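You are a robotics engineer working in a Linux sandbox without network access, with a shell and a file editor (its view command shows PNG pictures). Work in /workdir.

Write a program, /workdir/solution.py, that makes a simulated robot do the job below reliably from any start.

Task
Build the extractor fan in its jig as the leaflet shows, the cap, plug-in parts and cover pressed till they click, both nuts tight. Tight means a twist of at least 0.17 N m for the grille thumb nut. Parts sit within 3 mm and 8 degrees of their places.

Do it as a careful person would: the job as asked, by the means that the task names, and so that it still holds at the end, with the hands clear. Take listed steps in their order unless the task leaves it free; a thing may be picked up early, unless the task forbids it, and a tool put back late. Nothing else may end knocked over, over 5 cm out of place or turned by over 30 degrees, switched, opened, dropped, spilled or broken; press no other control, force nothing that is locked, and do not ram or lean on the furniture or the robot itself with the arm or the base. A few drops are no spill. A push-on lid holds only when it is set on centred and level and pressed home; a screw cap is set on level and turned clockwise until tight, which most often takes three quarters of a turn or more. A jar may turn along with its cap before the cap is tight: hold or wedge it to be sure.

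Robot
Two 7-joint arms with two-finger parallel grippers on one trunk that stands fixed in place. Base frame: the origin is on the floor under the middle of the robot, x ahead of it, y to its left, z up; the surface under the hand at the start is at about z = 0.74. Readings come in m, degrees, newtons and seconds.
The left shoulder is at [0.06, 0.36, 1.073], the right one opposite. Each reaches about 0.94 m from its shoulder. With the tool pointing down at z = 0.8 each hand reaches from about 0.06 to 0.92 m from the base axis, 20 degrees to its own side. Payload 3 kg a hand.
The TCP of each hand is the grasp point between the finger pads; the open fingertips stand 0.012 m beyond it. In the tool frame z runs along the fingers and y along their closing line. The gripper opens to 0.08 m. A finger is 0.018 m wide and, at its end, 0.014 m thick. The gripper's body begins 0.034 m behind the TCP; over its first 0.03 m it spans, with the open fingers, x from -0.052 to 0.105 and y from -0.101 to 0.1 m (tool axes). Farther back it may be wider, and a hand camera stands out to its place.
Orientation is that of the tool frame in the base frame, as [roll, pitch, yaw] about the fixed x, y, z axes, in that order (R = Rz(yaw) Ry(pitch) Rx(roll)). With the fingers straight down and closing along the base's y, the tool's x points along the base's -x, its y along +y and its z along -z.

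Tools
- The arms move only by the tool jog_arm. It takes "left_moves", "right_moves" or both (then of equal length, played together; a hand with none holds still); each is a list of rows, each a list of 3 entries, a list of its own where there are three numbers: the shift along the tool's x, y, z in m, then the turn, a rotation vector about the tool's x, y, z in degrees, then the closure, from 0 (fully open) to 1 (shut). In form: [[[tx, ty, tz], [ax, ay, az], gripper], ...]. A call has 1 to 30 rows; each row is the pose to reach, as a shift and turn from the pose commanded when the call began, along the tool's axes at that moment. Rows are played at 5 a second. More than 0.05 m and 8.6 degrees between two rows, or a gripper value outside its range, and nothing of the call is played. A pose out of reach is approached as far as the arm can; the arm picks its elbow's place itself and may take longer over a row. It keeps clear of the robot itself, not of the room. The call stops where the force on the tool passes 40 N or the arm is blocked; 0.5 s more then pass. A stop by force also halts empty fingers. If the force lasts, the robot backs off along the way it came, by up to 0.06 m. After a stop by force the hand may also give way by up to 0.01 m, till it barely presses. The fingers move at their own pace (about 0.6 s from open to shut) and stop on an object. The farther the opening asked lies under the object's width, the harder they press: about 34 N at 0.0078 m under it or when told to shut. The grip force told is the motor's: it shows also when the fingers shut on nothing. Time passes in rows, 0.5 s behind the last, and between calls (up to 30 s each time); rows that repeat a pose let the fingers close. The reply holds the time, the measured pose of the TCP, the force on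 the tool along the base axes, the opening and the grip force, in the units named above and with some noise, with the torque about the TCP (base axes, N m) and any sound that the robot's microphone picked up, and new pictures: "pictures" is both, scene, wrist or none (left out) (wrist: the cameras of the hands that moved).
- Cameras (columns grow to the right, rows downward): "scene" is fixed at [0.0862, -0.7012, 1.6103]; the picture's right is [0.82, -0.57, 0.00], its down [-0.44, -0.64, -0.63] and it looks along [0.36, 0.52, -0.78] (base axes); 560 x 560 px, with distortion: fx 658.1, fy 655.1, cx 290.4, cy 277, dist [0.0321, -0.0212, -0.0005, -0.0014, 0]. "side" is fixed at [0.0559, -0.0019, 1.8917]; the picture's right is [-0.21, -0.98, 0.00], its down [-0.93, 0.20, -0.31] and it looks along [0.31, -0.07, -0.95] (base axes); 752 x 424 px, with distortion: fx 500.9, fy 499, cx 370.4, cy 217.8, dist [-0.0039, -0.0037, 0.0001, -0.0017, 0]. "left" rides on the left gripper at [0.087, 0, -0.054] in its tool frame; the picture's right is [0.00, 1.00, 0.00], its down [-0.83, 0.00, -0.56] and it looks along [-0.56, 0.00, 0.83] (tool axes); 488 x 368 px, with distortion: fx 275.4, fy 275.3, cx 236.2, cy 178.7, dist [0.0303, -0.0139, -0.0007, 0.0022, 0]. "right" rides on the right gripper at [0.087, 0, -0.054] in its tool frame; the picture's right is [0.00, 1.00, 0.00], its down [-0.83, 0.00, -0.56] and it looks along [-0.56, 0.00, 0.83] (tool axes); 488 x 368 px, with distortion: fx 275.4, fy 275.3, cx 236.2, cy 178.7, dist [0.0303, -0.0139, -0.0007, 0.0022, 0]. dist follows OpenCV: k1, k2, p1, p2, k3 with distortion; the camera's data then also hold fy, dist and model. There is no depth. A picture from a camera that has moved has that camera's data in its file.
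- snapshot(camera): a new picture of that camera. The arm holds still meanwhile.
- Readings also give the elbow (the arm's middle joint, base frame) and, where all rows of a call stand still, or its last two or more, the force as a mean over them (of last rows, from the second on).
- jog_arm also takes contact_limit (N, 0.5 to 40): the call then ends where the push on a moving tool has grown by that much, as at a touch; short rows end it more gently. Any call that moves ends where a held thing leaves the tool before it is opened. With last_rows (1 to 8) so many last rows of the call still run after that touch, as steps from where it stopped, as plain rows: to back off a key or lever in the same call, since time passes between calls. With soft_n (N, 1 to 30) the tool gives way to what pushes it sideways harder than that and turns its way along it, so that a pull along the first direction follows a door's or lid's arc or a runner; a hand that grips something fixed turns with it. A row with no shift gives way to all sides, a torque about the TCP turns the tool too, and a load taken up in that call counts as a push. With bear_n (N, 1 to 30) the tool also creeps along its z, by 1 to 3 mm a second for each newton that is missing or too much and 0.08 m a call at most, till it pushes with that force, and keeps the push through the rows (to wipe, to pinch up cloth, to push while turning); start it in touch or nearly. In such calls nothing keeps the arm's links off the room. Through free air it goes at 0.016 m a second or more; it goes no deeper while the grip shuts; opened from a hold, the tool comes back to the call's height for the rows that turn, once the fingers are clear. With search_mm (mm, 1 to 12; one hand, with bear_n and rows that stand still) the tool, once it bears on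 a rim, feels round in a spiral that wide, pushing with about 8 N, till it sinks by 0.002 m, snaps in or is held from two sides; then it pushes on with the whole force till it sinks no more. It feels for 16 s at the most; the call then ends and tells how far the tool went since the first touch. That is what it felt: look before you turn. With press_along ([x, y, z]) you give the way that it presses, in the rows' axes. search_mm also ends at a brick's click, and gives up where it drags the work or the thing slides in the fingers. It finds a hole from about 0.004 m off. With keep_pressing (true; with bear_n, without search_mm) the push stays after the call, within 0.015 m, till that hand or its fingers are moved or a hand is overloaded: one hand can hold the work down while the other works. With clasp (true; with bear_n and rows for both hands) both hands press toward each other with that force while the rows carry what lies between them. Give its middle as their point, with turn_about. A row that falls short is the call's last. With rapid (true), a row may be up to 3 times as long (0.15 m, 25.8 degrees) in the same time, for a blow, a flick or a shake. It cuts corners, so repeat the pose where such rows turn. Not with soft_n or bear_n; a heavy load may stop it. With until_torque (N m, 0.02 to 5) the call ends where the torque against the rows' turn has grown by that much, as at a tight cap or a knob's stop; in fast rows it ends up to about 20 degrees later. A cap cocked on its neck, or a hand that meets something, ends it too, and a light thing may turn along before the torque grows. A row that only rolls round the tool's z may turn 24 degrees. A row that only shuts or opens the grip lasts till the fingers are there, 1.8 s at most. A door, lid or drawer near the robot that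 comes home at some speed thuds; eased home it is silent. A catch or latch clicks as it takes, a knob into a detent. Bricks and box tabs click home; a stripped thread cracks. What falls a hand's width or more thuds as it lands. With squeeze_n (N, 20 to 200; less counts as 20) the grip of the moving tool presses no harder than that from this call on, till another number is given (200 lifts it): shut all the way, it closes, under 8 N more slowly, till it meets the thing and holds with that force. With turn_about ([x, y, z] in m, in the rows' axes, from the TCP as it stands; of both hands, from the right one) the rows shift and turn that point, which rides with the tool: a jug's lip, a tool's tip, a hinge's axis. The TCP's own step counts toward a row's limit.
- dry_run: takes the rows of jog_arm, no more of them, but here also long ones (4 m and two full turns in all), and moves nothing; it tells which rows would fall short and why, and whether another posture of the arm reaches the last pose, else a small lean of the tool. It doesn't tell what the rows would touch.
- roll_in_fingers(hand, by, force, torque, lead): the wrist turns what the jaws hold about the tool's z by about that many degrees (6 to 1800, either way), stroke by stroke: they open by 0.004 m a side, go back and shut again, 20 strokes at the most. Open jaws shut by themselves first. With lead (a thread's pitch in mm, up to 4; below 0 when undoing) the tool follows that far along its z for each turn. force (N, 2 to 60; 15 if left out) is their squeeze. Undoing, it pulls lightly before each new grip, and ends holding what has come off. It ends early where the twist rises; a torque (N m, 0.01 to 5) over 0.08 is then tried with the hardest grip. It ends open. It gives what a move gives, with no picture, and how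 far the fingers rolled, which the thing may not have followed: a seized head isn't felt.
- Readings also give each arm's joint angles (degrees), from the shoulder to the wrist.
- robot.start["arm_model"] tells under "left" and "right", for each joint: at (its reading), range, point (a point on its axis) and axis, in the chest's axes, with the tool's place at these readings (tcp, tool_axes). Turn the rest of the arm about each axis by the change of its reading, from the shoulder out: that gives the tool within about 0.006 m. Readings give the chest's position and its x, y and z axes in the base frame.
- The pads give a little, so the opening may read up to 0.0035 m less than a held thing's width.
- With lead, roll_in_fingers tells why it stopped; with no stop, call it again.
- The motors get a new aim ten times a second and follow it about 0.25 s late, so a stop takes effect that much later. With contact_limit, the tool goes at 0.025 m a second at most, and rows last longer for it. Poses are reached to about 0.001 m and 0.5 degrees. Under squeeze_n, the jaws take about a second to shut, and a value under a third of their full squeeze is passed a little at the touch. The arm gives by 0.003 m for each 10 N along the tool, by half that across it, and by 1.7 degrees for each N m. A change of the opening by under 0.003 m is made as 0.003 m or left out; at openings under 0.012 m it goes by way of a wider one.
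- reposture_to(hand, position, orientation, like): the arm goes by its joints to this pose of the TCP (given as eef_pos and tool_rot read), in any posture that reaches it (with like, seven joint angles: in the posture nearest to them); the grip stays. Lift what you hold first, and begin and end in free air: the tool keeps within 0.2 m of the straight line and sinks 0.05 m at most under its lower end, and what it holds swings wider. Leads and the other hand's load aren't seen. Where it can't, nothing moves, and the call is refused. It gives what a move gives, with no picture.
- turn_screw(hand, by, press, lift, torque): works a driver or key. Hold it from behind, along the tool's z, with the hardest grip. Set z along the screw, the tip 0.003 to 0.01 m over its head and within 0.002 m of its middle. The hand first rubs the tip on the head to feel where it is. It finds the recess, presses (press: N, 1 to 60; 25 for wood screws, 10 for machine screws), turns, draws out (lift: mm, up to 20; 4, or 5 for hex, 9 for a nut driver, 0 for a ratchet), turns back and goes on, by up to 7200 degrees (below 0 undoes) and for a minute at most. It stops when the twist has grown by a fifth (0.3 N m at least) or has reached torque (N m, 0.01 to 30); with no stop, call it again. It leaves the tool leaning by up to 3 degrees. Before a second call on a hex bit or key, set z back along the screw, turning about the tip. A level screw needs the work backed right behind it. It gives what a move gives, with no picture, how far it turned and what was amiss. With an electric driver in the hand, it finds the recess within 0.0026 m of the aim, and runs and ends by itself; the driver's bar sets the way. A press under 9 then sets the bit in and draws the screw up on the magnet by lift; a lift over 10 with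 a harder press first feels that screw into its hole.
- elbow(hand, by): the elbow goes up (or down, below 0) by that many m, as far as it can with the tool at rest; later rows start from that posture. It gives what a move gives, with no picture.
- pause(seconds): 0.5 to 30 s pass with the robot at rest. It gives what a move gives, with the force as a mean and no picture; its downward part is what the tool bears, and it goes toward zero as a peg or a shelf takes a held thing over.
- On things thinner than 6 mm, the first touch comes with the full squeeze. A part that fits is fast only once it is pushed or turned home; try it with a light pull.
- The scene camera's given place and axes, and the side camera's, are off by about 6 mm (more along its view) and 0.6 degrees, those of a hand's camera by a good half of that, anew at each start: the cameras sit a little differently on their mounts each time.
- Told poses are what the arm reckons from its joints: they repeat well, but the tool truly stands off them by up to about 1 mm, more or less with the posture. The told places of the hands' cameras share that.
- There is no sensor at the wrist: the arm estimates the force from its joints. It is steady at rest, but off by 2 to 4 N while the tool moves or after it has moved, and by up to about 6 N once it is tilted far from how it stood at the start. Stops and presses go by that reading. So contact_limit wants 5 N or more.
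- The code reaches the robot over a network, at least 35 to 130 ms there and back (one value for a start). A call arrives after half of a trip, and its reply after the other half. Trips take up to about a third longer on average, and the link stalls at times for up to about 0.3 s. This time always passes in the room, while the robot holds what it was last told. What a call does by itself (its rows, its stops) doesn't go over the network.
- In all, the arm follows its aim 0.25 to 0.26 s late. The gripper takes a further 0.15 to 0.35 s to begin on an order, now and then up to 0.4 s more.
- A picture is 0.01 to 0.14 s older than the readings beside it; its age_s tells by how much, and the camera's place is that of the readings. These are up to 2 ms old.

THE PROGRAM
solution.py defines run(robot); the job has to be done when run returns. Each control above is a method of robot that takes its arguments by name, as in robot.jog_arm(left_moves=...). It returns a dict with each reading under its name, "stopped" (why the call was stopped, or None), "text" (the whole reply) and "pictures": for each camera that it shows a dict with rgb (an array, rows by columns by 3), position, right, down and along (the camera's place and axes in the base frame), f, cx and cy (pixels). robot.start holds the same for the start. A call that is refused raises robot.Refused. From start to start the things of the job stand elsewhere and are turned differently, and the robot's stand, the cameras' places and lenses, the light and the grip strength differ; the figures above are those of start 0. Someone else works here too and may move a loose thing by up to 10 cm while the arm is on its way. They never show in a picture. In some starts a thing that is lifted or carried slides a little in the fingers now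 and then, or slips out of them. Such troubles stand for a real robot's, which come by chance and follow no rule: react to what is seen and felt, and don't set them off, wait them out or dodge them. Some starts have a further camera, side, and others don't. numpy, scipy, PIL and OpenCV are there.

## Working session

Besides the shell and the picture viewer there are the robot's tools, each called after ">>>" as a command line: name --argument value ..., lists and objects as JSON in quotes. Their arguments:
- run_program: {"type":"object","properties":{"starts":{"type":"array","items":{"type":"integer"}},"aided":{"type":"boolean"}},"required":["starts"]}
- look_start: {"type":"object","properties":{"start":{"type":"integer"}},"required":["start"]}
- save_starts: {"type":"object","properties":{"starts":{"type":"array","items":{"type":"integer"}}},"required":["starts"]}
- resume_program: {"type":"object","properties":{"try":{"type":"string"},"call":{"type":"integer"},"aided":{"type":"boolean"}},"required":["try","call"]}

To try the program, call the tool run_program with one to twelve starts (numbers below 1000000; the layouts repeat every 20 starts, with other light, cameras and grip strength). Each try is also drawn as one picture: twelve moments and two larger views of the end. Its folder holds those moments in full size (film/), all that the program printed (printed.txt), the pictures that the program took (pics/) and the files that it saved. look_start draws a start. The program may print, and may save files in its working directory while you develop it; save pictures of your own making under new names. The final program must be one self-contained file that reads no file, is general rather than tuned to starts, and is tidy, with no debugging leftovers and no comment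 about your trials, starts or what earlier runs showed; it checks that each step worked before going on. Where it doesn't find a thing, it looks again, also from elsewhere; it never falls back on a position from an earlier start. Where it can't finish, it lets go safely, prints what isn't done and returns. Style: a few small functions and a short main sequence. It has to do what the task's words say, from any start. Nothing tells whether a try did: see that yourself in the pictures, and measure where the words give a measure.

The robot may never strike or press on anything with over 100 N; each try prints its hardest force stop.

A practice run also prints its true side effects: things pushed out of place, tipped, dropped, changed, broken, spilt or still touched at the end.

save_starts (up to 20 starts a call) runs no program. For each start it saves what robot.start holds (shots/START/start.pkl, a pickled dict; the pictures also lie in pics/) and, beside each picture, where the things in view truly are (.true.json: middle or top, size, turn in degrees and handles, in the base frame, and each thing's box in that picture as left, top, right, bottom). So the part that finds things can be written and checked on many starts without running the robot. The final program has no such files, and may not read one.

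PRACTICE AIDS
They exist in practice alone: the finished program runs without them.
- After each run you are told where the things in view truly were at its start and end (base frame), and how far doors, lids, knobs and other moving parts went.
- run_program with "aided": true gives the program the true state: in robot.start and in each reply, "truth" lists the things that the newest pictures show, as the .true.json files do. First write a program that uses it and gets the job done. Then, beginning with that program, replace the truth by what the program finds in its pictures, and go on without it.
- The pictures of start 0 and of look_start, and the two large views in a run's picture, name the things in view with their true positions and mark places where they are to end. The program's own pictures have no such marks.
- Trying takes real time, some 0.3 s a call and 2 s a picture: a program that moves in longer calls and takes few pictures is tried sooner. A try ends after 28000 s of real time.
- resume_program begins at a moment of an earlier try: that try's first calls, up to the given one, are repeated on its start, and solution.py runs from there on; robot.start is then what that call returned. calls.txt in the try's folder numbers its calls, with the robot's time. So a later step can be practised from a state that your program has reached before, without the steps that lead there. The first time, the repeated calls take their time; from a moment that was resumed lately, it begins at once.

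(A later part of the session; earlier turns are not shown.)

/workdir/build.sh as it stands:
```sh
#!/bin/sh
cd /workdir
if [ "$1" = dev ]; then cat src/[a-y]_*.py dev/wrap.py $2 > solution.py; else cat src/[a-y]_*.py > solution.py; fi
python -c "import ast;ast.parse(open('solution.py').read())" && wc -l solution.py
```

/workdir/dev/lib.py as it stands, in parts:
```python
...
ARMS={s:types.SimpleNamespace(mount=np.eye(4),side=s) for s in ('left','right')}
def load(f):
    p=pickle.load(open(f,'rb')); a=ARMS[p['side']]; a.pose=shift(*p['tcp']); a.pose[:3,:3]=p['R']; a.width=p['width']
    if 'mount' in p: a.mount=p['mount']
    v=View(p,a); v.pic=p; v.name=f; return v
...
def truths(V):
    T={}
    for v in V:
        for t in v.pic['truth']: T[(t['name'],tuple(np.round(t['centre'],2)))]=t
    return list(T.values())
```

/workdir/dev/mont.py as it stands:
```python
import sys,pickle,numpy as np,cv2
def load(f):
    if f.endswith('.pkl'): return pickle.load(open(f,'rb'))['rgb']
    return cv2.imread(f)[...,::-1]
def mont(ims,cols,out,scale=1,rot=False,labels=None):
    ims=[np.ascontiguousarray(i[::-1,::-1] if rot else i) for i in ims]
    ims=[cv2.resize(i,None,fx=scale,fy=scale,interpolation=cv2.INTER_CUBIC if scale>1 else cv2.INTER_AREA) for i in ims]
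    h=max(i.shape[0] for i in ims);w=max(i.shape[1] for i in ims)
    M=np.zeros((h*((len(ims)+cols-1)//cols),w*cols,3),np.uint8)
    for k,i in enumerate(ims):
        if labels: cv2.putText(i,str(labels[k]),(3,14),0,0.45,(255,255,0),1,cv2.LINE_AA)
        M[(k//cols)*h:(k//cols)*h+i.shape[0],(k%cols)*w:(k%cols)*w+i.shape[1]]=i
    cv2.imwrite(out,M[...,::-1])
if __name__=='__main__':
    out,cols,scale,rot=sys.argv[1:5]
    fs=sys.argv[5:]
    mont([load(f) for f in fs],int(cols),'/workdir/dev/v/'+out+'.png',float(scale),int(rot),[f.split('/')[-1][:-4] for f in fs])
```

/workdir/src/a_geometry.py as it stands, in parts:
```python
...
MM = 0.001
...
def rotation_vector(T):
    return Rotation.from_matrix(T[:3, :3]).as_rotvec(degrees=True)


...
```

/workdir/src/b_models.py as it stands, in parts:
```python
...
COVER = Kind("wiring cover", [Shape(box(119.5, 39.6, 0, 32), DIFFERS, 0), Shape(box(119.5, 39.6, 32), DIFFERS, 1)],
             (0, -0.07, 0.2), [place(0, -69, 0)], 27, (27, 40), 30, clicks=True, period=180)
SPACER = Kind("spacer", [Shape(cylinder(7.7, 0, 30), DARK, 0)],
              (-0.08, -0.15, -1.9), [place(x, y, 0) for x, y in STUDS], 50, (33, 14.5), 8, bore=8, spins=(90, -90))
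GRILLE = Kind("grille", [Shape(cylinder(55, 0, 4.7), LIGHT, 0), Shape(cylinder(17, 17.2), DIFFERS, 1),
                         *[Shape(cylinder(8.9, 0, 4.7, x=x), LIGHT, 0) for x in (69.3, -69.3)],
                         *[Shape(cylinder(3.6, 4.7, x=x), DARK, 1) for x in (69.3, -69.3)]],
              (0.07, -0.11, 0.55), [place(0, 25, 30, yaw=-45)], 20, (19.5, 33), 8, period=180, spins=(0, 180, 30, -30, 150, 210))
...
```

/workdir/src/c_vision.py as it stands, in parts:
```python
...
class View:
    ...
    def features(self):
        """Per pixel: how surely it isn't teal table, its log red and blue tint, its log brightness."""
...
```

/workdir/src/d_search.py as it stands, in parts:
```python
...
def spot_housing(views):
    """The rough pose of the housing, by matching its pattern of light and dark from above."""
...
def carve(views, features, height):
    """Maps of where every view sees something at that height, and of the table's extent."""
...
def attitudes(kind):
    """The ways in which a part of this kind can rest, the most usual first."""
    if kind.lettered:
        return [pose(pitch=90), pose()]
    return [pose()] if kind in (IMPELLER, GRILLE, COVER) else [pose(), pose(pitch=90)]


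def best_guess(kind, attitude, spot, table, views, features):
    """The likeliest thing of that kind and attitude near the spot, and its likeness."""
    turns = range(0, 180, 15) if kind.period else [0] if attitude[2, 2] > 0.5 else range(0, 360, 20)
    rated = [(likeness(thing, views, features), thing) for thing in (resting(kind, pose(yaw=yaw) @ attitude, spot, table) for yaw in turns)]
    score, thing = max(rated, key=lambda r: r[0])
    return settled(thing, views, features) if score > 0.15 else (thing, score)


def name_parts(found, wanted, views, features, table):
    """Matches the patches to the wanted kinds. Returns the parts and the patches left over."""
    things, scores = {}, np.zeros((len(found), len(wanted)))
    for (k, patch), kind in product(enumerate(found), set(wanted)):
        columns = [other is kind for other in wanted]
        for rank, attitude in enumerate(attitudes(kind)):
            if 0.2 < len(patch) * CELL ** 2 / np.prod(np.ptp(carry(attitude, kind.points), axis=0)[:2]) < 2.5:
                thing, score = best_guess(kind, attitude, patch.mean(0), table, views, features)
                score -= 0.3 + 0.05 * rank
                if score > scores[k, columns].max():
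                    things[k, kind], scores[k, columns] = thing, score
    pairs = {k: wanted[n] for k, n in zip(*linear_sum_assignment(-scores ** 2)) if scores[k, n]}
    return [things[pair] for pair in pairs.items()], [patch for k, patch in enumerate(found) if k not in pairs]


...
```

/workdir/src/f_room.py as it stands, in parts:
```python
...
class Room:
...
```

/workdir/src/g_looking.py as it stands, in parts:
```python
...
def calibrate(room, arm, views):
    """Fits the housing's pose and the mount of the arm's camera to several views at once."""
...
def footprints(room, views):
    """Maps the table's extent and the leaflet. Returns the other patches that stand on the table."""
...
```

```bash
cd /workdir && cat src/g_looking.py src/h_handling.py src/i_fitting.py
```

```text
# ---------------------------------------------------------------- looking

def look_over(room, arm):
    """Views of the arm's half of the table, from all round."""
    views = []
    for x, y, yaw in ((0.36, 0.10, 0), (0.36, 0.38, 0), (0.56, 0.46, 90), (0.78, 0.38, 179), (0.78, 0.10, 179)):
        room.travel(arm, tool((x, arm.sign * y, TABLE + 0.41), -arm.sign * yaw, 18) @ shift(*-LENS))
        views.append(arm.view())
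    return views


def look_round_housing(room, arm):
    """Near views of the housing, from the sides where the hand has room."""
    views = []
    for distance, yaw, pitch in ((0.22, 170, 30), (0.2, 135, 0), (0.2, 90, -15), (0.2, 45, 0), (0.2, 0, 0), (0.2, -50, 0)):
        T = tool(room.housing[:3, 3], -arm.sign * yaw, pitch) @ shift(*-LENS - distance * np.array([-0.56, 0, 0.83]))
        if room.choose([Plan(arm, T, 0.08)]):
            room.travel(arm, T)
            views.append(arm.view())
    return views


def calibrate(room, arm, views):
    """Fits the housing's pose and the mount of the arm's camera to several views at once."""
    x, hits = fit_outlines(lambda x: [seen_from(view, [(nudged(room.housing, x), HOUSING)], x[6:]) for view in views],
                           [0.004, 0.004, 0.0007, 0, 0, 2, 0.003, 0.003, 0.007, 0.3, 0.3, 0.3], (14, 10, 7, 5, 3, 2, 2))
    if hits[0] < 0.6:
        raise Setback("the housing was not made out")
    room.housing, arm.mount = nudged(room.housing, x), arm.mount @ nudged(np.eye(4), x[6:])


def footprints(room, views):
    """Maps the table's extent and the leaflet. Returns the other patches that stand on the table."""
    solid, room.extent = carve(views, [view.features() for view in views], room.table + 9 * MM)
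    covered = np.zeros(solid.shape, "u1")
    for shape in JIG:
        paint(covered, carry(room.housing, shape.points), 1)
    room.leaflet = spot_leaflet(patches(solid & (grown(covered, 3) == 0))[0])
    for shape in LEAFLET:
        paint(covered, carry(room.leaflet, shape.points), 1)
    return patches(solid & (grown(covered, 3) == 0))


def take_stock(room, views):
    """Names what lies on the table; whatever else stands there is kept clear of."""
    wanted = [kind for kind in KINDS for _ in kind.seats][len(room.fitted):]
    found = footprints(room, views)
    room.loose, others = name_parts(found, wanted, views, [room.features(view) for view in views], room.table)
    room.clutter = [np.c_[patch, np.full(len(patch), room.table + 0.03)] for patch in others if len(patch) > 40]


def survey(room):
    take_stock(room, [view for arm in room.arms for view in look_over(room, arm)])


def first_survey(room):
    views = [view for arm in room.arms for view in look_over(room, arm)]
    room.housing = spot_housing(views)
    for arm in room.arms:
        calibrate(room, arm, [view for view in views if view.arm is arm])
    footprints(room, views)
    for arm in room.arms[::-1]:
        calibrate(room, arm, look_round_housing(room, arm))
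    take_stock(room, views)


def sight(room, arm, thing):
    """Measures a thing on the table from near by, and checks which way up it rests. Returns the view."""
    view = arm.view()
    seen = [view], [room.features(view)]
    near, score = settled(thing, *seen)
    if score < 0.65:
        rivals = [best_guess(thing.kind, attitude, near.middle, room.table, *seen) for attitude in attitudes(thing.kind)]
        near, score = max([(near, score + 0.05), *rivals], key=lambda rival: rival[1])
    turns = thing.kind.period or not near.upright
    x, hits = fit_outlines(lambda x: [seen_from(view, [(nudged(near.pose, x), thing.kind.shapes)])],
                           [0.001, 0.001, 0, 0, 0, 3 * bool(turns)], (4, 3, 2, 2))
    if score < 0.3 or score + hits[0] < 0.9:
        raise Setback(f"the {thing.kind.name} is not where it was")
    thing.pose = nudged(near.pose, x)
    return view


def measure_grip(arm):
    """Measures how the part sits between the fingers while it still stands on the table."""
    view, held = arm.view(), arm.held
    x, _ = best_fit(lambda x: [seen_from(view, [(view.tool @ nudged(np.eye(4), x) @ held.pose, held.kind.shapes)])],
                    [0.001, 0.0003, 0, 0, 0, 2 * bool(held.kind.period)], [np.eye(6)[0] * x * MM for x in (0, 3, -3, 6, -6)], 0, (4, 3, 2, 2))
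    held.pose = nudged(np.eye(4), x) @ held.pose


def measure_over_seat(room, arm):
    """Measures the housing, and the part in the fingers over it, in one picture. The part may have slid down."""
    view, held = arm.view(), arm.held

    def scenes(x):
        part = view.tool @ nudged(np.eye(4), x[6:]) @ held.pose
        return [seen_from(view, [*room.fan(nudged(room.housing, x)), (part, held.kind.shapes)])]

    spread = [0.001, 0.001, 0.0003, 0, 0, 0.5, 0.0003, 0.0002, 0.002, 0.2, 1, 3 * bool(held.kind.period)]
    x, _ = best_fit(scenes, spread, [np.eye(12)[8] * z * MM for z in (0, 3, 6, -3)], -2, (6, 4, 3, 2, 2))
    room.housing, held.pose = nudged(room.housing, x), nudged(np.eye(4), x[6:]) @ held.pose


# ---------------------------------------------------------------- handling parts on the table

SLACK = 10 * MM  # by so much the fingers open wider than the part that they go round


def fitting_plans(room, thing, seat):
    """Grasps from straight above with which an upright thing can go to its seat."""
    height, width = MM * np.array(thing.kind.grip)
    return [Plan(arm, thing.pose @ tool((0, 0, height), turn), width + SLACK, room.housing @ seat @ tool((0, 0, height), spin))
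            for spin, arm, turn in product(thing.kind.spins, room.arms, range(0, 360, 15))
            if not thing.kind.period or (spin - turn) % thing.kind.period == 0]


def span(thing, T):
    """The thing's width between fingers at T."""
    return thing.kind.grip[1] * MM if thing.upright else np.ptp(carry(inv(T) @ thing.pose, thing.kind.points)[:, 1])


def tipping_plans(room, thing):
    """Grasps that lean toward the top end of a lying thing, so that the hand can swing it upright."""
    top = thing.pose[:3, 2]
    ends = [top] if abs(top[2]) < 0.5 else [sign * thing.pose[:3, axis] for sign in (1, -1) for axis in (0, 1)]
    plans = []
    for end in ends:
        foot = thing.middle - end * np.ptp(carry(thing.pose, thing.kind.points) @ end) / 2
        T = tool([*(foot + 21 * MM * end)[:2], max(room.table + 16.5 * MM, foot[2] + 5 * MM)], heading(-end), -30)
        plans += [Plan(arm, T, span(thing, T) + SLACK) for arm in room.arms]
    return plans


def shifting_plans(room, thing):
    """Any grasps with which the thing can be carried elsewhere as it lies."""
    kind = thing.kind
    height = thing.pose[2, 3] + (kind.grip[0] - 7) * MM if thing.upright else thing.middle[2]
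    step = (kind.period or 15) if thing.upright else 90 if kind.period else 180
    yaw = heading(thing.pose[:, 0 if abs(thing.pose[2, 2]) > 0.5 else 2])
    poses = [tool([*thing.middle[:2], max(height, room.table + 10.5 * MM)], yaw + turn, pitch) @ shift(z=-7 * MM)
             for pitch in (0, -15, 15, -30, 30) for turn in range(0, 360, step)]
    return [Plan(arm, T, span(thing, T) + SLACK) for T in poses for arm in room.arms]


def approach(room, plan, thing):
    """Hovers over the planned grasp and measures the thing. Returns the grasp as it now lies, and the view."""
    grip = inv(thing.pose) @ plan.at
    plan.arm.opening = plan.opening
    room.travel(plan.arm, shift(z=0.045) @ plan.at)
    view = sight(room, plan.arm, thing)
    return thing.pose @ grip, view


def take(room, arm, thing, grasp):
    """Goes down to the grasp from over it and shuts the fingers on the thing."""
    width = span(thing, grasp)
    arm.go(shift(z=0.025) @ grasp)
    if arm.feel(grasp, 0.005):
        raise Setback(f"the hand met something on its way to the {thing.kind.name}")
    arm.set_fingers(0)
    if abs(arm.width - width) > 4 * MM:
        arm.set_fingers(width + SLACK)
        raise Setback(f"the fingers missed the {thing.kind.name}")
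    arm.held = Thing(thing.kind, inv(arm.pose) @ thing.pose)
    arm.held.pose[1, 3] -= arm.held.middle[1]
    room.loose.remove(thing)
    measure_grip(arm)


def let_go(arm, slack=SLACK):
    arm.held = None
    arm.set_fingers(arm.width + slack)


def set_down(room, arm, pitch):
    """Puts the held thing on a free spot, with the hand pitched so. Returns it as it then rests."""
    held, plans = arm.held, []
    for spot, yaw in product(room.free_spots(arm), range(0, 360, 30)):
        turn = tool(yaw=yaw, pitch=pitch) @ held.pose
        plans.append(Plan(arm, resting(held.kind, turn, spot, room.table).pose @ inv(held.pose), arm.width + SLACK))
    plan = room.choose(plans)
    if not plan:
        raise Stuck(f"there is no room to put the {held.kind.name} down")
    room.travel(arm, shift(z=0.015) @ plan.at)
    arm.feel(shift(z=-5 * MM) @ plan.at, 0.002)
    T = arm.pose @ held.pose
    up = max((sign * T[:3, axis] for sign in (1, -1) for axis in range(3)), key=lambda v: v[2])
    level = nudged(T, np.r_[0, 0, 0, np.cross(up, [0, 0, 1]) * np.degrees(1)])
    thing = resting(held.kind, level, Thing(held.kind, level).middle, room.table)
    let_go(arm)
    arm.go(shift(z=0.03) @ arm.aim @ shift(z=-0.015), 0.015)
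    room.loose.append(thing)
    return thing


def rolled(thing, angle):
    """The pose of the thing turned about its middle, round its own x."""
    middle = shift(z=thing.kind.size[2] / 2)
    return thing.pose @ middle @ pose(roll=angle) @ inv(middle)


def fetch(room, thing, seat):
    """Gets the thing upright into a hand. Returns that arm and the thing's pose once fitted, in the housing's frame."""
    kind = thing.kind
    every_way = list(range(0, 360, 90 if kind.size[1] > 0.02 else 180)) if kind.lettered else [0]
    ways = every_way  # turns about its x that may bring its lettered end to its top
    for _ in range(12):
        for way in sorted(ways, key=lambda way: rolled(thing, way)[2, 2] < -0.5):
            trial = Thing(kind, rolled(thing, way))
            plan = room.choose(fitting_plans(room, trial, seat) if trial.upright else tipping_plans(room, trial), thing)
            if plan:
                break
        else:
            plan = room.choose(shifting_plans(room, thing), thing)
            if not plan:
                raise Setback(f"no hand gets at the {kind.name}")
            take(room, plan.arm, thing, approach(room, plan, thing)[0])
            thing = set_down(room, plan.arm, pitch_of(plan.at))
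            continue
        thing.pose, ways = trial.pose, [(other - way) % 360 for other in ways]
        grasp, view = approach(room, plan, thing)
        if rotation_vector(grasp @ inv(plan.at)) @ rotation_vector(grasp @ inv(plan.at)) > 20 ** 2:
            ways = every_way
            continue
        if kind.lettered and thing.pose[2, 2] > -0.5 and not lettering(view, thing) > 0.03:
            ways = [other for other in ways if other]
            if not ways:
                break
            continue
        take(room, plan.arm, thing, grasp)
        if thing.upright:
            return plan.arm, inv(room.housing) @ plan.then @ inv(grasp) @ thing.pose
        thing, ways = set_down(room, plan.arm, 52), every_way
    raise Setback(f"the {kind.name} could not be stood upright")


# ---------------------------------------------------------------- fitting parts

def set_in(room, arm, fitted):
    """Lowers the held part into its seat and pushes it in."""
    kind = arm.held.kind

    def goal(height):
        return shift(z=height * MM) @ room.housing @ fitted @ inv(arm.held.pose)

    def is_in():
        gap = (arm.pose - goal(0))[2, 3] / MM
        return arm.clicked or gap < (1.5 if kind.clicks else kind.entry - 5)

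    room.travel(arm, goal(kind.entry + 12))
    for attempt in range(3):
        measure_over_seat(room, arm)
        arm.go(goal(kind.entry + 5), 0.004)
        arm.clicked = False
        arm.feel(goal(-4), 0.003)
        arm.bear(kind.push)
        if not is_in() and attempt:
            arm.ease_off()
            arm.stay(3, bear_n=max(kind.push, 10), search_mm=4)
            arm.ease_off()
            arm.aim = arm.pose
        if not is_in() and kind.clicks:
            arm.shove()
        went_in = is_in()
        arm.ease_off()
        if went_in:
            return
        arm.go(goal(kind.entry + 12), 0.005)
    raise Setback(f"the {kind.name} would not go in")


def press_home(room, arm, thing):
    """Presses on a part's top with the fingertips, and gauges its height with them."""
    kind = thing.kind
    touch = tool(carry(room.housing @ thing.pose, [0, 0, kind.size[2] + 12 * MM]), yaw_of(arm.aim))
    arm.go(shift(z=max(touch[2, 3] + 0.012 - arm.aim[2, 3], 0.02)) @ arm.aim, 0.015)
    arm.set_fingers(kind.bore * MM)
    if arm.width > (kind.bore + 3) * MM:
        raise Stuck(f"the {kind.name} stands far too high")
    arm.go(shift(z=0.01) @ touch, 0.015)
    arm.feel(shift(z=-4 * MM) @ touch, 0.003)
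    arm.bear(kind.push)
    if kind.push > 20 and ((arm.pose - touch)[2, 3] > 1.5 * MM or kind.clicks and not arm.clicked):
        arm.shove()
    gap = (arm.pose - touch)[2, 3]
    arm.ease_off()
    arm.go(shift(z=0.02) @ touch, 0.015)
    if abs(gap) > 2 * MM:
        raise Stuck(f"the {kind.name} is {gap / MM:.0f} mm off its height")


def tighten(arm):
    """Screws the nut down. Where the fingers slip on it first, the torque asked for is eased."""
    arm.held = None
    for torque in (0.25, 0.25, 0.25, 0.22, 0.2, 0.185):
        arm.take_in(arm.robot.roll_in_fingers(hand=arm.side, by=1800, force=15, torque=torque, lead=1.0))
        arm.aim, arm.opening = arm.pose, arm.width
        if "torque asked for" in str(arm.reply["stopped"]):
            return
    raise Stuck("a thumb nut did not come tight")


def fit_part(room, kind, seat):
    near = [thing for thing in room.loose if thing.kind is kind]
    if not near:
        raise Setback(f"the {kind.name} was not found")
    arm, fitted = fetch(room, min(near, key=lambda thing: norm(thing.middle - (room.housing @ seat)[:3, 3])), seat)
    set_in(room, arm, fitted)
    if kind is NUT:
        tighten(arm)
    else:
        let_go(arm, 5 * MM if kind.lettered else 8 * MM)
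    thing = Thing(kind, fitted)
    press_home(room, arm, thing)
    room.fitted.append(thing)


def free_hands(room):
    """Puts down whatever a hand still holds."""
    for arm in room.arms:
        if arm.held:
            set_down(room, arm, pitch_of(arm.aim))


def persist(room, step, *arguments):
    """Does a step. After a setback it frees the hands, looks the table over and tries again."""
    for attempt in range(6):
        try:
            if attempt and step is not first_survey:
                free_hands(room)
                survey(room)
            return step(room, *arguments)
        except Setback as setback:
            print(f"Trying again: {setback}.")
            last = setback
    raise Stuck(last)


def run(robot):
    room = Room(robot)
    steps = [(kind, seat) for kind in KINDS for seat in kind.seats]
    try:
        persist(room, first_survey)
        for kind, seat in steps:
            persist(room, fit_part, kind, seat)
    except Stuck as reason:
        print(f"Stopped: {reason}. Not fitted: {', '.join(kind.name for kind, _ in steps[len(room.fitted):])}.")
    for arm in room.arms:
        room.park(arm)
```

```bash
cd /workdir && cat dev/wrap.py dev/d6.py dev/show.py dev/lib.py
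```

```text
# ======== development wrapper (logging only) ========
import sys as _sys, pickle as _pickle, time as _time, traceback as _tb
_LOG = open('log.txt', 'w')
np.set_printoptions(precision=2, suppress=True, linewidth=250)
_S = {'n': 0, 'truth': None, 'clock': 0, 'like': []}
_NAMES = {'motor': 'fan motor', 'impeller': 'fan impeller', 'spacer': 'grille spacer', 'grille': 'fan grille', 'thumb nut': 'grille thumb nut'}
def log(*a): print('%6.1f' % _S['clock'], *a, file=_LOG); _LOG.flush()
def _extra(r):
    skip = ('left_', 'right_', 'chest', 'clock', 'truth', 'pictures', 'left joints', 'right joints', 'stops so far')
    return ' | '.join(l for l in r['text'].split('\n') if not l.startswith(skip))[:260]
def _who():
    f, names = _sys._getframe(2), []
    while f:
        n = f.f_code.co_name
        if not n.startswith(('_', '<')) and n not in ('play', 'run', 'persist', 'fit_part', 'travel'): names.append(n)
        f = f.f_back
    return '<'.join(names[:3])
_take_in = Arm.take_in
def _ti(self, reply):
    _S['clock'] = reply['clock']; s = self.side
    if 'truth' in reply and reply.get('pictures'): _S['truth'] = reply['truth']
    log('   .', s[0], '%-28s' % _who(), np.round(np.array(reply[s + '_eef_pos']) * 1000, 1), reply[s + '_tool_rot'], 'w%.1f' % (reply[s + '_width'] * 1000), 'F', reply[s + '_ft_force'], 'miss', np.round((np.array(reply[s + '_eef_pos']) - self.aim[:3, 3]) * 1000, 1), 'q', np.round(reply[s + '_joint angles']).astype(int), _extra(reply))
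    return _take_in(self, reply)
Arm.take_in = _ti
_view = Arm.view
def _v(self):
    v = _view(self); _S['n'] += 1; room = _S['room']
    d = dict(self.reply['pictures'][self.side], tcp=v.tool[:3, 3], R=v.tool[:3, :3], width=self.width, side=self.side, truth=self.reply.get('truth'), mount=self.mount,
             housing=room.housing, leaflet=room.leaflet, held=self.held and (self.held.kind.name, self.held.pose.copy()),
             loose=[(t.kind.name, t.pose.copy()) for t in room.loose], fitted=[(t.kind.name, t.pose) for t in room.fitted], subject=_S.get('subject'))
    _pickle.dump(d, open('v%03d_%s.pkl' % (_S['n'], _sys._getframe(1).f_code.co_name), 'wb'))
    return v
Arm.view = _v
_reaches = Arm.reaches
def _r(self, goal):
    dr = self.robot.dry_run
    def spy(**k):
        r = dr(**k); _S['dry'] = r['text'][:400].replace('\n', ' | '); return r
    self.robot.dry_run = spy
    try: ok = _reaches(self, goal)
    finally: self.robot.dry_run = dr
    if not ok: log('DRY no', _S['dry'], self.side, goal[:3, 3] * 1000, 'twist %.0f pitch %.0f ease %.2f' % (self.twist(goal), np.degrees(np.arcsin(goal[2, 0])), self.ease(goal)))
    return ok
Arm.reaches = _r
def _err(thing, T=None):
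    c = [t for t in _S['truth'] or [] if t['name'] == _NAMES.get(thing.kind.name, thing.kind.name)]
    if not c: return ''
    m = Thing(thing.kind, thing.pose if T is None else T @ thing.pose).middle
    t = min(c, key=lambda t: norm(m - t['centre']))
    return 'err %s yaw %s tilt %s' % (np.round((m - t['centre']) * 1000, 1), t['yaw'], t['tilt'])
_fo = fit_outlines
def fit_outlines(scenes, spread, *a):
    x, hits = _fo(scenes, spread, *a); _S['fit'] = (x * np.tile([1e3, 1e3, 1e3, 1, 1, 1], len(x) // 6), np.round(hits, 2)); return x, hits
_settled = settled
def settled(*a):
    r = _settled(*a); _S['like'].append(round(r[1], 2)); return r
_sight = sight
def sight(room, arm, thing):
    _S['like'] = []; before = thing.middle; _S['subject'] = (thing.kind.name, thing.pose.copy())
    try: return _sight(room, arm, thing)
    finally: log('SIGHT v%03d' % _S['n'], thing.kind.name, 'like', np.array(_S['like']), 'hit', _S['fit'][1][0], 'fit', _S['fit'][0][[0, 1, 5]], 'moved', (thing.middle - before)[:2] * 1000, _err(thing))
_bf = best_fit
def best_fit(*a):
    x, h = _bf(*a); _S['best'] = (x * np.tile([1e3, 1e3, 1e3, 1, 1, 1], len(x) // 6), round(h, 2)); return x, h
_mos = measure_over_seat
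def measure_over_seat(room, arm):
    r = _mos(room, arm); x, h = _S['best']
    log('HAND v%03d' % _S['n'], arm.held.kind.name, 'housing', x[[0, 1, 2, 5]], 'held', x[6:], 'hits', _S['fit'][1][0], h, _err(arm.held, arm.pose)); return r
_mg = measure_grip
def measure_grip(arm):
    r = _mg(arm); x, h = _S['best']
    log('GRIP v%03d' % _S['n'], arm.held.kind.name, x[[0, 1, 5]], 'hit', h, _err(arm.held, arm.pose)); return r
_let = lettering
def lettering(view, thing):
    r = _let(view, thing); log('LETTER v%03d' % _S['n'], thing.kind.name, 'up %.0f' % thing.pose[2, 2], '%.3f' % r); return r
_cal = calibrate
def calibrate(room, arm, views):
    try: _cal(room, arm, views)
    finally: log('CAL', arm.side, len(views), _S['fit'], room.housing[:3, 3] * 1000)
_ts = take_stock
def take_stock(room, views):
    _ts(room, views); log('STOCK', len(room.loose), 'clutter', [np.round(c.mean(0)[:2], 2).tolist() for c in room.clutter], [(t.kind.name, *np.round(t.middle[:2], 3).tolist(), int(t.upright)) for t in room.loose])
_choose = Room.choose
def _c(self, plans, without=None):
    p = _choose(self, plans, without)
    log('PLAN', _sys._getframe(1).f_code.co_name, len(plans), p and '%s %s twist %.0f pitch %.0f ease %.2f' % (p.arm.side, p.at[:3, 3] * 1000, p.arm.twist(p.at), np.degrees(np.arcsin(p.at[2, 0])), p.arm.ease(p.at)), '' if not p or p.then is None else 'then ease %.2f twist %.0f' % (p.arm.ease(p.then), p.arm.twist(p.then)))
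    return p
Room.choose = _c
_fp = fit_part
def fit_part(room, kind, seat):
    log('PART', kind.name)
    try: _fp(room, kind, seat)
    except (Setback, Stuck) as e: log('SETBACK', type(e).__name__, e); raise
_ph = press_home
def press_home(room, arm, thing, *a):
    try: return _ph(room, arm, thing, *a)
    finally: log('HOME', thing.kind.name, 'clicked', arm.clicked)
_init = Room.__init__
def _i(self, robot): _init(self, robot); _S['room'] = self
Room.__init__ = _i
_run = run
def run(robot):
    try: _run(robot)
    except Exception: log('CRASH', _tb.format_exc()); raise
    log('END', len(_S['room'].fitted))
from lib import *
import multiprocessing as mp
cv2.setNumThreads(1)
def one(d):
    t0=time.time()
    for a in ARMS.values(): a.mount=np.eye(4)
    V=[load(f) for f in sorted(glob.glob(d+'/S_*.pkl'))]; T=truths(V)
    room=Room.__new__(Room); room.fitted=[]; room.housing=spot_housing(V)
    for a in ARMS.values(): calibrate(room,a,[v for v in V if v.arm is a])
    for a in ARMS.values(): calibrate(room,a,[load(f) for f in sorted(glob.glob(d+f'/C_{a.side}*.pkl'))])
    t1=time.time(); take_stock(room,V); out=[]
    for th in room.loose:
        c=min([t for t in T if t['name']==tname(th.kind)],key=lambda t:norm(th.middle[:2]-t['centre'][:2])); err=norm(th.middle[:2]-c['centre'][:2])*1e3
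        ey=abs(wrap(heading(th.pose[:,1])-c['yaw'],90)) if th.kind.period and th.kind is not GRILLE else abs(wrap(heading(th.pose[:,0])-c['yaw']+45,90)) if th.kind is GRILLE else 0
        if err>3 or th.upright==th.kind.lettered or ey>6: out.append('%s err %.0f yaw %.0f up %d'%(th.kind.name,err,ey,th.upright))
    lt=[t for t in T if 'leaflet' in t['name']]
    return '%s %.0f+%.0fs n%d clutter %s leaflet %s %s'%(d[8:],t1-t0,time.time()-t1,len(room.loose),[len(c) for c in room.clutter],np.round((carry(room.leaflet,[.0965,0,0])[:2]-lt[0]['centre'][:2])*1e3),out)
if __name__=='__main__':
    with mp.Pool(2) as p:
        for r in p.imap(one,sorted(glob.glob('../runs/01[67]_start*'))): print(r)
from lib import *
KIND={k.name:k for k in KINDS}
def panel(f,z=3,crop=420):
    v=load(f); p=v.pic; room=Room.__new__(Room); room.housing=p['housing']; room.leaflet=p['leaflet']; room.fitted=[Thing(KIND[n],T) for n,T in p['fitted']]; room.loose=[Thing(KIND[n],T) for n,T in p['loose']]
    a=v.arm; a.view=lambda: v
    if 'grip' in f:
        a.held=Thing(KIND[p['held'][0]],p['held'][1].copy()); measure_grip(a); B=[(v.tool@a.held.pose,a.held.kind.shapes)]; only=0
    elif 'measure' in f:
        a.held=Thing(KIND[p['held'][0]],p['held'][1].copy()); measure_over_seat(room,a)
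        B=[*room.fan(room.housing),(v.tool@a.held.pose,a.held.kind.shapes)]; only=len(B)-1
    else:
        th=Thing(KIND[p['subject'][0]],p['subject'][1].copy())
        try: sight(room,a,th)
        except Setback as e: print(f,e)
        B=[th.body]; only=0
    return draw(*seen_from(v,B),z=z,crop=crop,only=only)
if __name__=='__main__':
    d=glob.glob('../runs/'+sys.argv[1]+'*')[0]
    mont([panel(glob.glob(d+'/v%03d*'%int(n))[0]) for n in sys.argv[2:]],4,'v/a.png',1,True,sys.argv[2:])
import sys,pickle,glob,types,time
for f in sorted(glob.glob('/workdir/src/[a-y]_*.py')): exec(compile(open(f).read(),f,'exec'))
from mont import mont
np.set_printoptions(precision=2,suppress=True,linewidth=220)
ARMS={s:types.SimpleNamespace(mount=np.eye(4),side=s) for s in ('left','right')}
def load(f):
    p=pickle.load(open(f,'rb')); a=ARMS[p['side']]; a.pose=shift(*p['tcp']); a.pose[:3,:3]=p['R']; a.width=p['width']
    if 'mount' in p: a.mount=p['mount']
    v=View(p,a); v.pic=p; v.name=f; return v
def draw(view,bodies,z=3,crop=None,only=None):
    im=cv2.resize((255*(view.pic['rgb']/255.)**.65).astype('u1'),None,fx=z,fy=z,interpolation=cv2.INTER_CUBIC)
    m=outline_marks(view,bodies); at=mark_pixels(view,bodies,m); e,w=nearest_edges(view,at,m,2)
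    for u,q,s in zip(at,e,w):
        cv2.circle(im,tuple(int(round(c)) for c in (u+.5)*z-.5),1 if z>2 else 0,(0,255,0) if norm(u-q)<1.2 and s>.2 else (255,0,0),-1)
    if crop:
        if only is not None: at=at[m[:,0]==only]
        c=((at.min(0)+at.max(0))/2*z).astype(int); im=cv2.getRectSubPix(im,(crop,crop),(float(c[0]),float(c[1])))
    return im
NAMES={'motor':'fan motor','impeller':'fan impeller','spacer':'grille spacer','grille':'fan grille','thumb nut':'grille thumb nut'}
def tname(k): return NAMES.get(k.name,k.name)
def truths(V):
    T={}
    for v in V:
        for t in v.pic['truth']: T[(t['name'],tuple(np.round(t['centre'],2)))]=t
    return list(T.values())
```

```bash
cd /workdir && python - <<'E'
import re
p='src/d_search.py'; s=open(p).read()
s=s.replace("turns = range(0, 180, 15) if kind.period else","turns = range(0, 180, 5 if kind in (GRILLE, COVER) else 15) if kind.period else")
s=s.replace("score -= 0.3 + 0.05 * rank","score -= 0.3 + rank * (0.05 if kind.lettered else 0.12)")
open(p,'w').write(s)
p='src/h_handling.py'; s=open(p).read()
s=s.replace("if rotation_vector(grasp @ inv(plan.at)) @ rotation_vector(grasp @ inv(plan.at)) > 20 ** 2:","if norm(rotation_vector(grasp @ inv(plan.at))) > 20:")
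open(p,'w').write(s)
E
./build.sh dev && cd dev && OMP_NUM_THREADS=1 python d6.py
```

```text
1218 solution.py
016_start0 2+12s n13 clutter [1280, 41] leaflet [-0.  0.] []
016_start21 3+12s n13 clutter [] leaflet [-1. -0.] ['wiring cover err 7 yaw 9 up 1']
016_start22 2+11s n13 clutter [323] leaflet [-0. -2.] []
016_start23 2+10s n13 clutter [764] leaflet [ 1. -1.] []
016_start24 2+10s n13 clutter [] leaflet [-2.  1.] ['timer module err 1 yaw 6 up 0']
016_start25 2+11s n13 clutter [193, 45] leaflet [-0.  1.] []
016_start26 2+11s n13 clutter [] leaflet [-2.  1.] ['timer module err 3 yaw 10 up 0']
016_start27 2+11s n13 clutter [2805] leaflet [-0.  1.] ['motor err 6 yaw 0 up 1']
016_start28 2+10s n13 clutter [1255, 269] leaflet [-1. -1.] []
016_start29 2+10s n13 clutter [] leaflet [-2. -1.] []
017_start10 2+9s n13 clutter [652] leaflet [-1.  0.] []
017_start11 2+9s n13 clutter [1700] leaflet [1. 1.] []
017_start12 2+10s n13 clutter [931] leaflet [-1. -1.] []
017_start13 2+10s n13 clutter [1515, 860] leaflet [1. 1.] []
017_start14 2+10s n13 clutter [104] leaflet [-1. -1.] ['thumb nut err 3 yaw 0 up 1']
017_start15 2+12s n13 clutter [111] leaflet [-1. -0.] []
017_start16 2+8s n13 clutter [] leaflet [-1.  3.] ['timer module err 3 yaw 7 up 0', 'spacer err 645 yaw 0 up 0']
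017_start17 2+9s n13 clutter [462] leaflet [-1. -1.] []
017_start18 1+10s n13 clutter [1026, 225, 123] leaflet [0. 3.] []
017_start19 1+9s n13 clutter [] leaflet [-4. -1.] []
```

```bash
cd /workdir/dev && cat > d7.py <<'E'
from lib import *
d=sys.argv[1]
V=[load(f) for f in sorted(glob.glob(d+'/S_*.pkl'))]; T=truths(V)
room=Room.__new__(Room); room.fitted=[]; room.housing=spot_housing(V)
for a in ARMS.values(): calibrate(room,a,[v for v in V if v.arm is a])
for a in ARMS.values(): calibrate(room,a,[load(f) for f in sorted(glob.glob(d+f'/C_{a.side}*.pkl'))])
found=footprints(room,V); F=[room.features(v) for v in V]
print([ (t['name'],np.round(t['centre'],3)) for t in T if 'spacer' in t['name']])
for p in found:
    print(len(p),p.mean(0),[ '%.2f'%best_guess(SPACER,a,p.mean(0),room.table,V,F)[1] for a in attitudes(SPACER)] if len(p)<400 else '')
solid,ext=carve(V,[v.features() for v in V],room.table+9*MM)
im=np.dstack([solid*255,ext*80,ext*80]).astype('u1')
cv2.imwrite('v/a.png',im[::-1,:,::-1].transpose(1,0,2)[::-1].copy())
E
OMP_NUM_THREADS=1 python d7.py ../runs/017_start16
```

```text
[('grille spacer', array([ 0.43, -0.31,  0.76])), ('grille spacer', array([ 0.4 , -0.1 ,  0.76]))]
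2316 [0.74 0.38] 
1492 [ 0.81 -0.35] 
979 [0.6  0.34] 
321 [0.5  0.17] ['-0.21', '-0.09']
169 [ 0.46 -0.1 ] ['-0.86', '-0.61']
155 [ 0.58 -0.36] ['-0.43', '-0.26']
120 [ 0.7  -0.08] ['-0.11', '0.11']
94 [ 0.44 -0.19] ['-0.56', '-0.45']
76 [ 0.63 -0.23] ['-0.16', '-0.11']
39 [0.94 0.25] ['0.59', '0.77']
31 [0.43 0.09] ['0.39', '0.38']
29 [ 0.57 -0.28] ['0.34', '0.28']
18 [ 0.43 -0.31] ['0.56', '0.36']
15 [ 0.4 -0.1] ['0.50', '0.38']
9 [0.69 0.04] ['0.22', '0.17']
```

>>> run_program --starts '[30,31]' --aided true

```text
start 30: the program ran to its end; ended at 778 s after 433 calls; force stops 2, the hardest at 48 N; side effects: none; picture: runs/023_start30/film.png
truly, at the start (base frame, m): fan motor middle [0.519, 0.265, 0.775], turned -55.0 degrees; fan impeller middle [0.408, 0.189, 0.753], turned 135.0 degrees; capacitor middle [0.392, 0.048, 0.753], turned -86.0 degrees; grille spacer middle [0.726, -0.358, 0.755], turned 109.0 degrees; grille spacer middle [0.419, -0.346, 0.755], turned 43.0 degrees; fan grille middle [0.703, 0.303, 0.749], turned 46.0 degrees; shaft cap middle [0.354, 0.069, 0.747], turned 73.0 degrees; timer module middle [0.48, -0.182, 0.748], turned 38.0 degrees; damp sensor middle [0.355, -0.231, 0.748], turned 26.0 degrees; terminal block middle [0.482, -0.374, 0.747], turned 9.0 degrees; wiring cover middle [0.564, -0.239, 0.756], turned 176.0 degrees; grille thumb nut middle [0.396, -0.275, 0.747], turned 30.0 degrees; grille thumb nut middle [0.665, -0.096, 0.747], turned 10.0 degrees; fan housing middle [0.545, 0.0, 0.807], turned -90.0 degrees; extractor fan leaflet middle [0.84, -0.054, 0.873], turned -81.0 degrees
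truly, at the end (base frame, m): fan motor middle [0.546, 0.026, 0.797], turned -55.0 degrees; fan impeller middle [0.546, 0.027, 0.81], turned 136.0 degrees; capacitor middle [0.392, 0.048, 0.753], turned -86.0 degrees; grille spacer middle [0.726, -0.358, 0.755], turned 109.0 degrees; grille spacer middle [0.419, -0.346, 0.755], turned 43.0 degrees; fan grille middle [0.703, 0.303, 0.749], turned 46.0 degrees; shaft cap middle [0.546, 0.026, 0.83], turned 77.0 degrees; timer module middle [0.501, -0.068, 0.825], turned -89.0 degrees; damp sensor middle [0.53, -0.068, 0.825], turned -179.0 degrees; terminal block middle [0.482, -0.374, 0.747], turned 9.0 degrees; wiring cover middle [0.564, -0.239, 0.756], turned 176.0 degrees; grille thumb nut middle [0.396, -0.275, 0.747], turned 30.0 degrees; grille thumb nut middle [0.665, -0.096, 0.747], turned 10.0 degrees
Trying again: the right hand fell short.
Trying again: the terminal block is not where it was.
Trying again: the terminal block is not where it was.
Trying again: the terminal block is not where it was.
Trying again: the terminal block is not where it was.
Trying again: the terminal block is not where it was.
Trying again: the terminal block is not where it was.
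Stopped: the terminal block is not where it was. Not fitted: terminal block, capacitor, wiring cover, spacer, spacer, grille, thumb nut, thumb nut.

start 31: the program ran to its end; ended at 507 s after 266 calls; force stops 1, the hardest at 62 N; side effects: none; picture: runs/023_start31/film.png
truly, at the start (base frame, m): fan motor middle [0.499, 0.196, 0.775], turned -89.0 degrees; fan impeller middle [0.32, -0.01, 0.753], turned -121.0 degrees; capacitor middle [0.4, -0.4, 0.753], turned 100.0 degrees; grille spacer middle [0.591, -0.239, 0.755], turned -58.0 degrees; grille spacer middle [0.362, -0.328, 0.755], turned 68.0 degrees; fan grille middle [0.357, 0.256, 0.749], turned -96.0 degrees; shaft cap middle [0.489, 0.336, 0.747], turned 68.0 degrees; timer module middle [0.427, -0.209, 0.748], turned 40.0 degrees; damp sensor middle [0.47, -0.138, 0.748], turned -20.0 degrees; terminal block middle [0.594, -0.149, 0.747], turned 73.0 degrees; wiring cover middle [0.613, -0.385, 0.756], turned -99.0 degrees; grille thumb nut middle [0.37, -0.136, 0.747], turned 129.0 degrees; grille thumb nut middle [0.527, -0.19, 0.747], turned 59.0 degrees; fan housing middle [0.495, 0.0, 0.807], turned -90.0 degrees; extractor fan leaflet middle [0.787, -0.071, 0.873], turned -92.0 degrees
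truly, at the end (base frame, m): fan motor middle [0.496, 0.024, 0.797], turned -180.0 degrees; fan impeller middle [0.496, 0.024, 0.81], turned -125.0 degrees; capacitor middle [0.4, -0.4, 0.753], turned 100.0 degrees; grille spacer middle [0.591, -0.239, 0.755], turned -58.0 degrees; grille spacer middle [0.362, -0.328, 0.755], turned 68.0 degrees; fan grille middle [0.357, 0.256, 0.749], turned -96.0 degrees; shaft cap middle [0.496, 0.024, 0.83], turned 60.0 degrees; timer module middle [0.427, -0.209, 0.748], turned 40.0 degrees; damp sensor middle [0.47, -0.138, 0.748], turned -20.0 degrees; terminal block middle [0.594, -0.149, 0.747], turned 73.0 degrees; wiring cover middle [0.613, -0.385, 0.756], turned -99.0 degrees; grille thumb nut middle [0.37, -0.136, 0.747], turned 129.0 degrees; grille thumb nut middle [0.527, -0.19, 0.747], turned 59.0 degrees
Trying again: no hand gets at the damp sensor.
Trying again: no hand gets at the damp sensor.
Trying again: no hand gets at the damp sensor.
Trying again: no hand gets at the damp sensor.
Trying again: no hand gets at the damp sensor.
Trying again: no hand gets at the damp sensor.
Stopped: no hand gets at the damp sensor. Not fitted: damp sensor, timer module, terminal block, capacitor, wiring cover, spacer, spacer, grille, thumb nut, thumb nut.
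```

```bash
cd /workdir; grep -v "   \. " runs/023_start30/log.txt | cut -c1-330 | head -80
```

```text
  47.0 CAL right 5 (array([ 1.48,  2.98, -0.05,  0.  ,  0.  ,  0.12,  0.54,  2.87, -0.18,  0.06,  0.44, -0.64]), array([0.81, 0.  ])) [544.48   1.98 812.95]
  47.0 CAL left 5 (array([-0.37, -2.88,  0.02,  0.  ,  0.  , -0.17,  1.14,  0.29,  2.17, -0.16, -0.25, -0.04]), array([0.81, 0.  ])) [544.11  -0.9  812.96]
  47.0 PLAN look_round_housing 1 left [511.66  -6.62 942.44] twist -86 pitch 30 ease 1.00 
  51.5 PLAN look_round_housing 1 left [561.79  16.78 924.96] twist -56 pitch -0 ease 1.00 
  54.9 PLAN look_round_housing 1 left [544.11  52.24 914.68] twist -13 pitch -15 ease 1.00 
  58.1 PLAN look_round_housing 1 left [526.43  16.78 924.96] twist 36 pitch -0 ease 1.00 
  61.4 PLAN look_round_housing 1 left [519.11  -0.9  924.96] twist 83 pitch -0 ease 1.00 
  64.2 PLAN look_round_housing 1 left [528.04 -20.05 924.96] twist 134 pitch -0 ease 0.60 
  67.2 CAL left 6 (array([ 0.43,  0.4 , -0.89,  0.  ,  0.  ,  0.06, -0.47,  0.22,  1.33,  0.03,  0.03,  0.01]), array([0.93, 0.  ])) [544.54  -0.5  812.07]
  71.4 PLAN look_round_housing 1 right [512.09   5.23 941.54] twist 86 pitch 30 ease 1.00 
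  78.8 PLAN look_round_housing 1 right [562.22 -18.17 924.07] twist 56 pitch -0 ease 1.00 
  82.2 PLAN look_round_housing 1 right [544.54 -53.63 913.79] twist 13 pitch -15 ease 1.00 
  85.5 PLAN look_round_housing 1 right [526.87 -18.17 924.07] twist -36 pitch -0 ease 1.00 
  88.7 PLAN look_round_housing 1 right [519.54  -0.5  924.07] twist -83 pitch -0 ease 1.00 
  91.5 PLAN look_round_housing 1 right [528.47  18.65 924.07] twist -134 pitch -0 ease 0.60 
  94.6 CAL right 6 (array([ 0.19,  2.19,  0.9 ,  0.  ,  0.  , -0.11,  0.39, -0.2 , -0.35,  0.  , -0.12,  0.19]), array([0.91, 0.  ])) [544.73   1.69 812.97]
  94.6 STOCK 13 clutter [[0.96, -0.1]] [('grille', 0.702, 0.302, 1), ('wiring cover', 0.564, -0.237, 1), ('impeller', 0.408, 0.188, 1), ('motor', 0.518, 0.264, 1), ('terminal block', 0.482, -0.372, 0), ('timer module', 0.48, -0.181, 0), ('damp sensor', 0.355, -0.229, 0), ('thumb nut', 0.396, -0.273, 1), ('thumb nut', 0.667, -0.0
  94.6 PART motor
 109.0 PLAN fetch 96 left [518.47 264.49 799.97] twist 57 pitch -0 ease 1.00 then ease 1.00 twist 79
 114.0 SIGHT v023 motor like [0.73] hit 0.79 fit [-0.9  -0.14  0.  ] moved [-1.55 -0.61] err [-2.1 -1.1 -0. ] yaw -55.0 tilt 0
 119.0 GRIP v024 motor [ 0.41 -0.46  0.  ] hit 0.61 err [-2.5 -0.7 -0. ] yaw -55.0 tilt 0
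 125.5 HAND v025 motor housing [-0.15 -2.   -0.66 -0.03] held [ 0.1  -0.31 -0.18  0.1   0.44  0.  ] hits 0.79 0.66 err [-2.5  0.1  0.4] yaw -55.0 tilt 0
 147.3 HOME motor clicked False
 147.3 PART impeller
 152.6 PLAN fetch 96 right [407.82 187.79 769.47] twist -103 pitch -0 ease 1.00 then ease 1.00 twist -84
 160.4 SIGHT v026 impeller like [0.7] hit 0.87 fit [ 1.29 -0.42  0.  ] moved [-0.43  1.79] err [-0.6  0.6 -0.4] yaw 135.0 tilt 0
 165.6 GRIP v027 impeller [0.25 0.22 0.  ] hit 0.66 err [-0.9  0.3 -0.4] yaw 135.0 tilt 0
 170.4 HAND v028 impeller housing [ 1.01  1.83  0.72 -0.05] held [ 0.04  0.2  -0.46 -0.02 -1.03  0.  ] hits 0.84 0.94 err [0.4 1.4 0.3] yaw 135.0 tilt 0
 194.3 HOME impeller clicked False
 194.3 PART shaft cap
 194.3 PLAN fetch 96 right [353.65  69.52 754.97] twist -101 pitch -0 ease 1.00 then ease 1.00 twist -84
 199.6 SIGHT v029 shaft cap like [0.94] hit 1.0 fit [-0.3  -0.04  0.  ] moved [0.3  0.85] err [-0.1  1.4 -0. ] yaw 73.0 tilt 0
 204.6 GRIP v030 shaft cap [ 0.28 -0.02  0.  ] hit 0.58 err [-0.3  1.1 -0. ] yaw 73.0 tilt 0
 210.9 HAND v031 shaft cap housing [ 0.21 -0.08 -0.15 -0.03] held [-0.02  0.05 -0.45 -0.01 -0.04  0.  ] hits 0.91 0.52 err [-1.2  0.9 -0.4] yaw 72.0 tilt 0
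 235.1 HOME shaft cap clicked True
 235.1 PART damp sensor
 235.1 PLAN fetch 2 None 
 235.1 PLAN fetch 2 right [ 346.31 -232.65  756.39] twist -43 pitch -30 ease 0.64 
 241.3 SETBACK Setback the right hand fell short
 283.2 STOCK 10 clutter [[0.95, -0.04]] [('grille', 0.702, 0.302, 1), ('wiring cover', 0.564, -0.237, 1), ('terminal block', 0.482, -0.373, 0), ('timer module', 0.481, -0.18, 0), ('damp sensor', 0.354, -0.23, 0), ('thumb nut', 0.396, -0.274, 1), ('thumb nut', 0.666, -0.094, 1), ('capacitor', 0.392, 0.048, 1), ('spacer', 0.726, -
 283.2 PART damp sensor
 283.2 PLAN fetch 2 None 
 296.1 PLAN fetch 2 right [ 346.36 -234.43  756.39] twist -40 pitch -30 ease 0.63 
 301.8 SIGHT v042 damp sensor like [0.82] hit 1.0 fit [ 0.64  0.26 -0.51] moved [1.07 1.15] err [ 0.4  2.1 -0.2] yaw 26.0 tilt 90
 301.8 LETTER v042 damp sensor up -0 0.210
 306.7 GRIP v043 damp sensor [-0.53 -0.    0.28] hit 1.0 err [1.7 1.5 0.1] yaw -83.0 tilt 90
 306.7 PLAN set_down 360 right [ 408.02 -475.01  763.59] twist -117 pitch 52 ease 1.00 
 320.7 PLAN fetch 16 right [ 407.46 -469.67  763.89] twist 62 pitch 0 ease 1.00 then ease 1.00 twist -77
 328.9 SIGHT v044 damp sensor like [0.89] hit 1.0 fit [-0.16 -0.17  0.03] moved [-0.26  1.91] err [ 0.2  1.2 -0.2] yaw -90.0 tilt 0
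 328.9 LETTER v044 damp sensor up 1 0.150
 334.1 GRIP v045 damp sensor [-0.74  0.03  0.16] hit 0.86 err [ 0.6  2.  -0.2] yaw -90.0 tilt 0
 340.8 HAND v046 damp sensor housing [-0.28  0.07  0.23  0.12] held [-0.04  0.06  0.95 -0.02 -0.16  1.06] hits 0.78 0.83 err [ 2.1  1.1 -1.4] yaw 180.0 tilt 0
 361.8 HOME damp sensor clicked True
 361.8 PART timer module
 361.8 PLAN fetch 2 None 
 361.8 PLAN fetch 2 None 
 361.8 PLAN fetch 2 None 
 361.8 PLAN fetch 2 None 
 361.8 PLAN fetch 40 right [ 481.09 -180.13  757.62] twist -24 pitch -0 ease 1.00 
 367.0 SIGHT v047 timer module like [0.93] hit 0.99 fit [-0.06 -0.26  0.31] moved [-0.69 -0.71] err [ 0.4  1.2 -0.2] yaw 38.0 tilt 90
 371.9 GRIP v048 timer module [-0.47  0.15  2.28] hit 0.71 err [ 0.6  1.6 -0.2] yaw 38.0 tilt 90
 371.9 PLAN set_down 360 right [ 599.84 -396.16  757.95] twist -41 pitch -0 ease 1.00 
 381.7 PLAN fetch 2 right [ 608.93 -396.11  756.62] twist 137 pitch -30 ease 0.53 
 389.2 SIGHT v049 timer module like [0.59 0.59 0.48] hit 0.83 fit [-0.26  0.08  0.15] moved [-1.87  0.55] err [-0.   1.8  0. ] yaw 0.0 tilt 90
 389.2 LETTER v049 timer module up -0 0.022
 389.2 PLAN fetch 2 right [ 597.98 -404.3   756.62] twist 50 pitch -30 ease 1.00 
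 393.1 SIGHT v050 timer module like [0.86] hit 0.79 fit [0.09 0.05 0.07] moved [ 0.56 -0.17] err [0.5 1.6 0. ] yaw 0.0 tilt 90
 393.1 LETTER v050 timer module up 0 0.209
 398.4 GRIP v051 timer module [-0.35  0.    0.09] hit 1.0 err [0.5 1.9 0.2] yaw 0.0 tilt 90
 398.4 PLAN set_down 360 right [ 603.41 -401.89  763.51] twist -101 pitch 52 ease 1.00 
 412.9 DRY no right hand would fall short: row 6, 7 (row 6: joint 7 at its end (1 is at the shoulder); short by 0.001 m and 61.0 degrees; another posture of the arm reaches the last pose) right [ 600.56 -397.42  764.13] twist 79 pitch 0 ease 1.00
 412.9 PLAN fetch 8 right [ 600.56 -397.42  764.13] twist -101 pitch -0 ease 1.00 then ease 1.00 twist -79
 416.3 SIGHT v052 timer module like [0.83] hit 0.94 fit [-0.14  0.39  0.69] moved [-0.37  0.65] err [0.2 1.2 0. ] yaw -150.0 tilt 0
 416.3 LETTER v052 timer module up 1 0.138
 421.2 GRIP v053 timer module [ 0.71 -0.    0.38] hit 0.5 err [0.2 2.  0. ] yaw -150.0 tilt 0
 426.4 HAND v054 timer module housing [ 2.14 -0.07 -0.55 -0.54] held [ 0.08  0.02  2.56 -0.01  0.34  0.79] hits 0.71 0.7 err [-1.2  0.6 -2.9] yaw -90.0 tilt 0
 440.3 HAND v055 timer module housing [ 0.31 -0.08 -0.08  0.07] held [-0.05  0.11 -3.32 -0.02 -0.17  2.19] hits 0.77 0.62 err [-1.2  1.3  0.9] yaw -90.0 tilt 0
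 468.6 HOME timer module clicked True
 468.6 PART terminal block
 468.6 PLAN fetch 2 right [ 480.65 -363.58  755.99] twist -126 pitch -30 ease 0.83 
```

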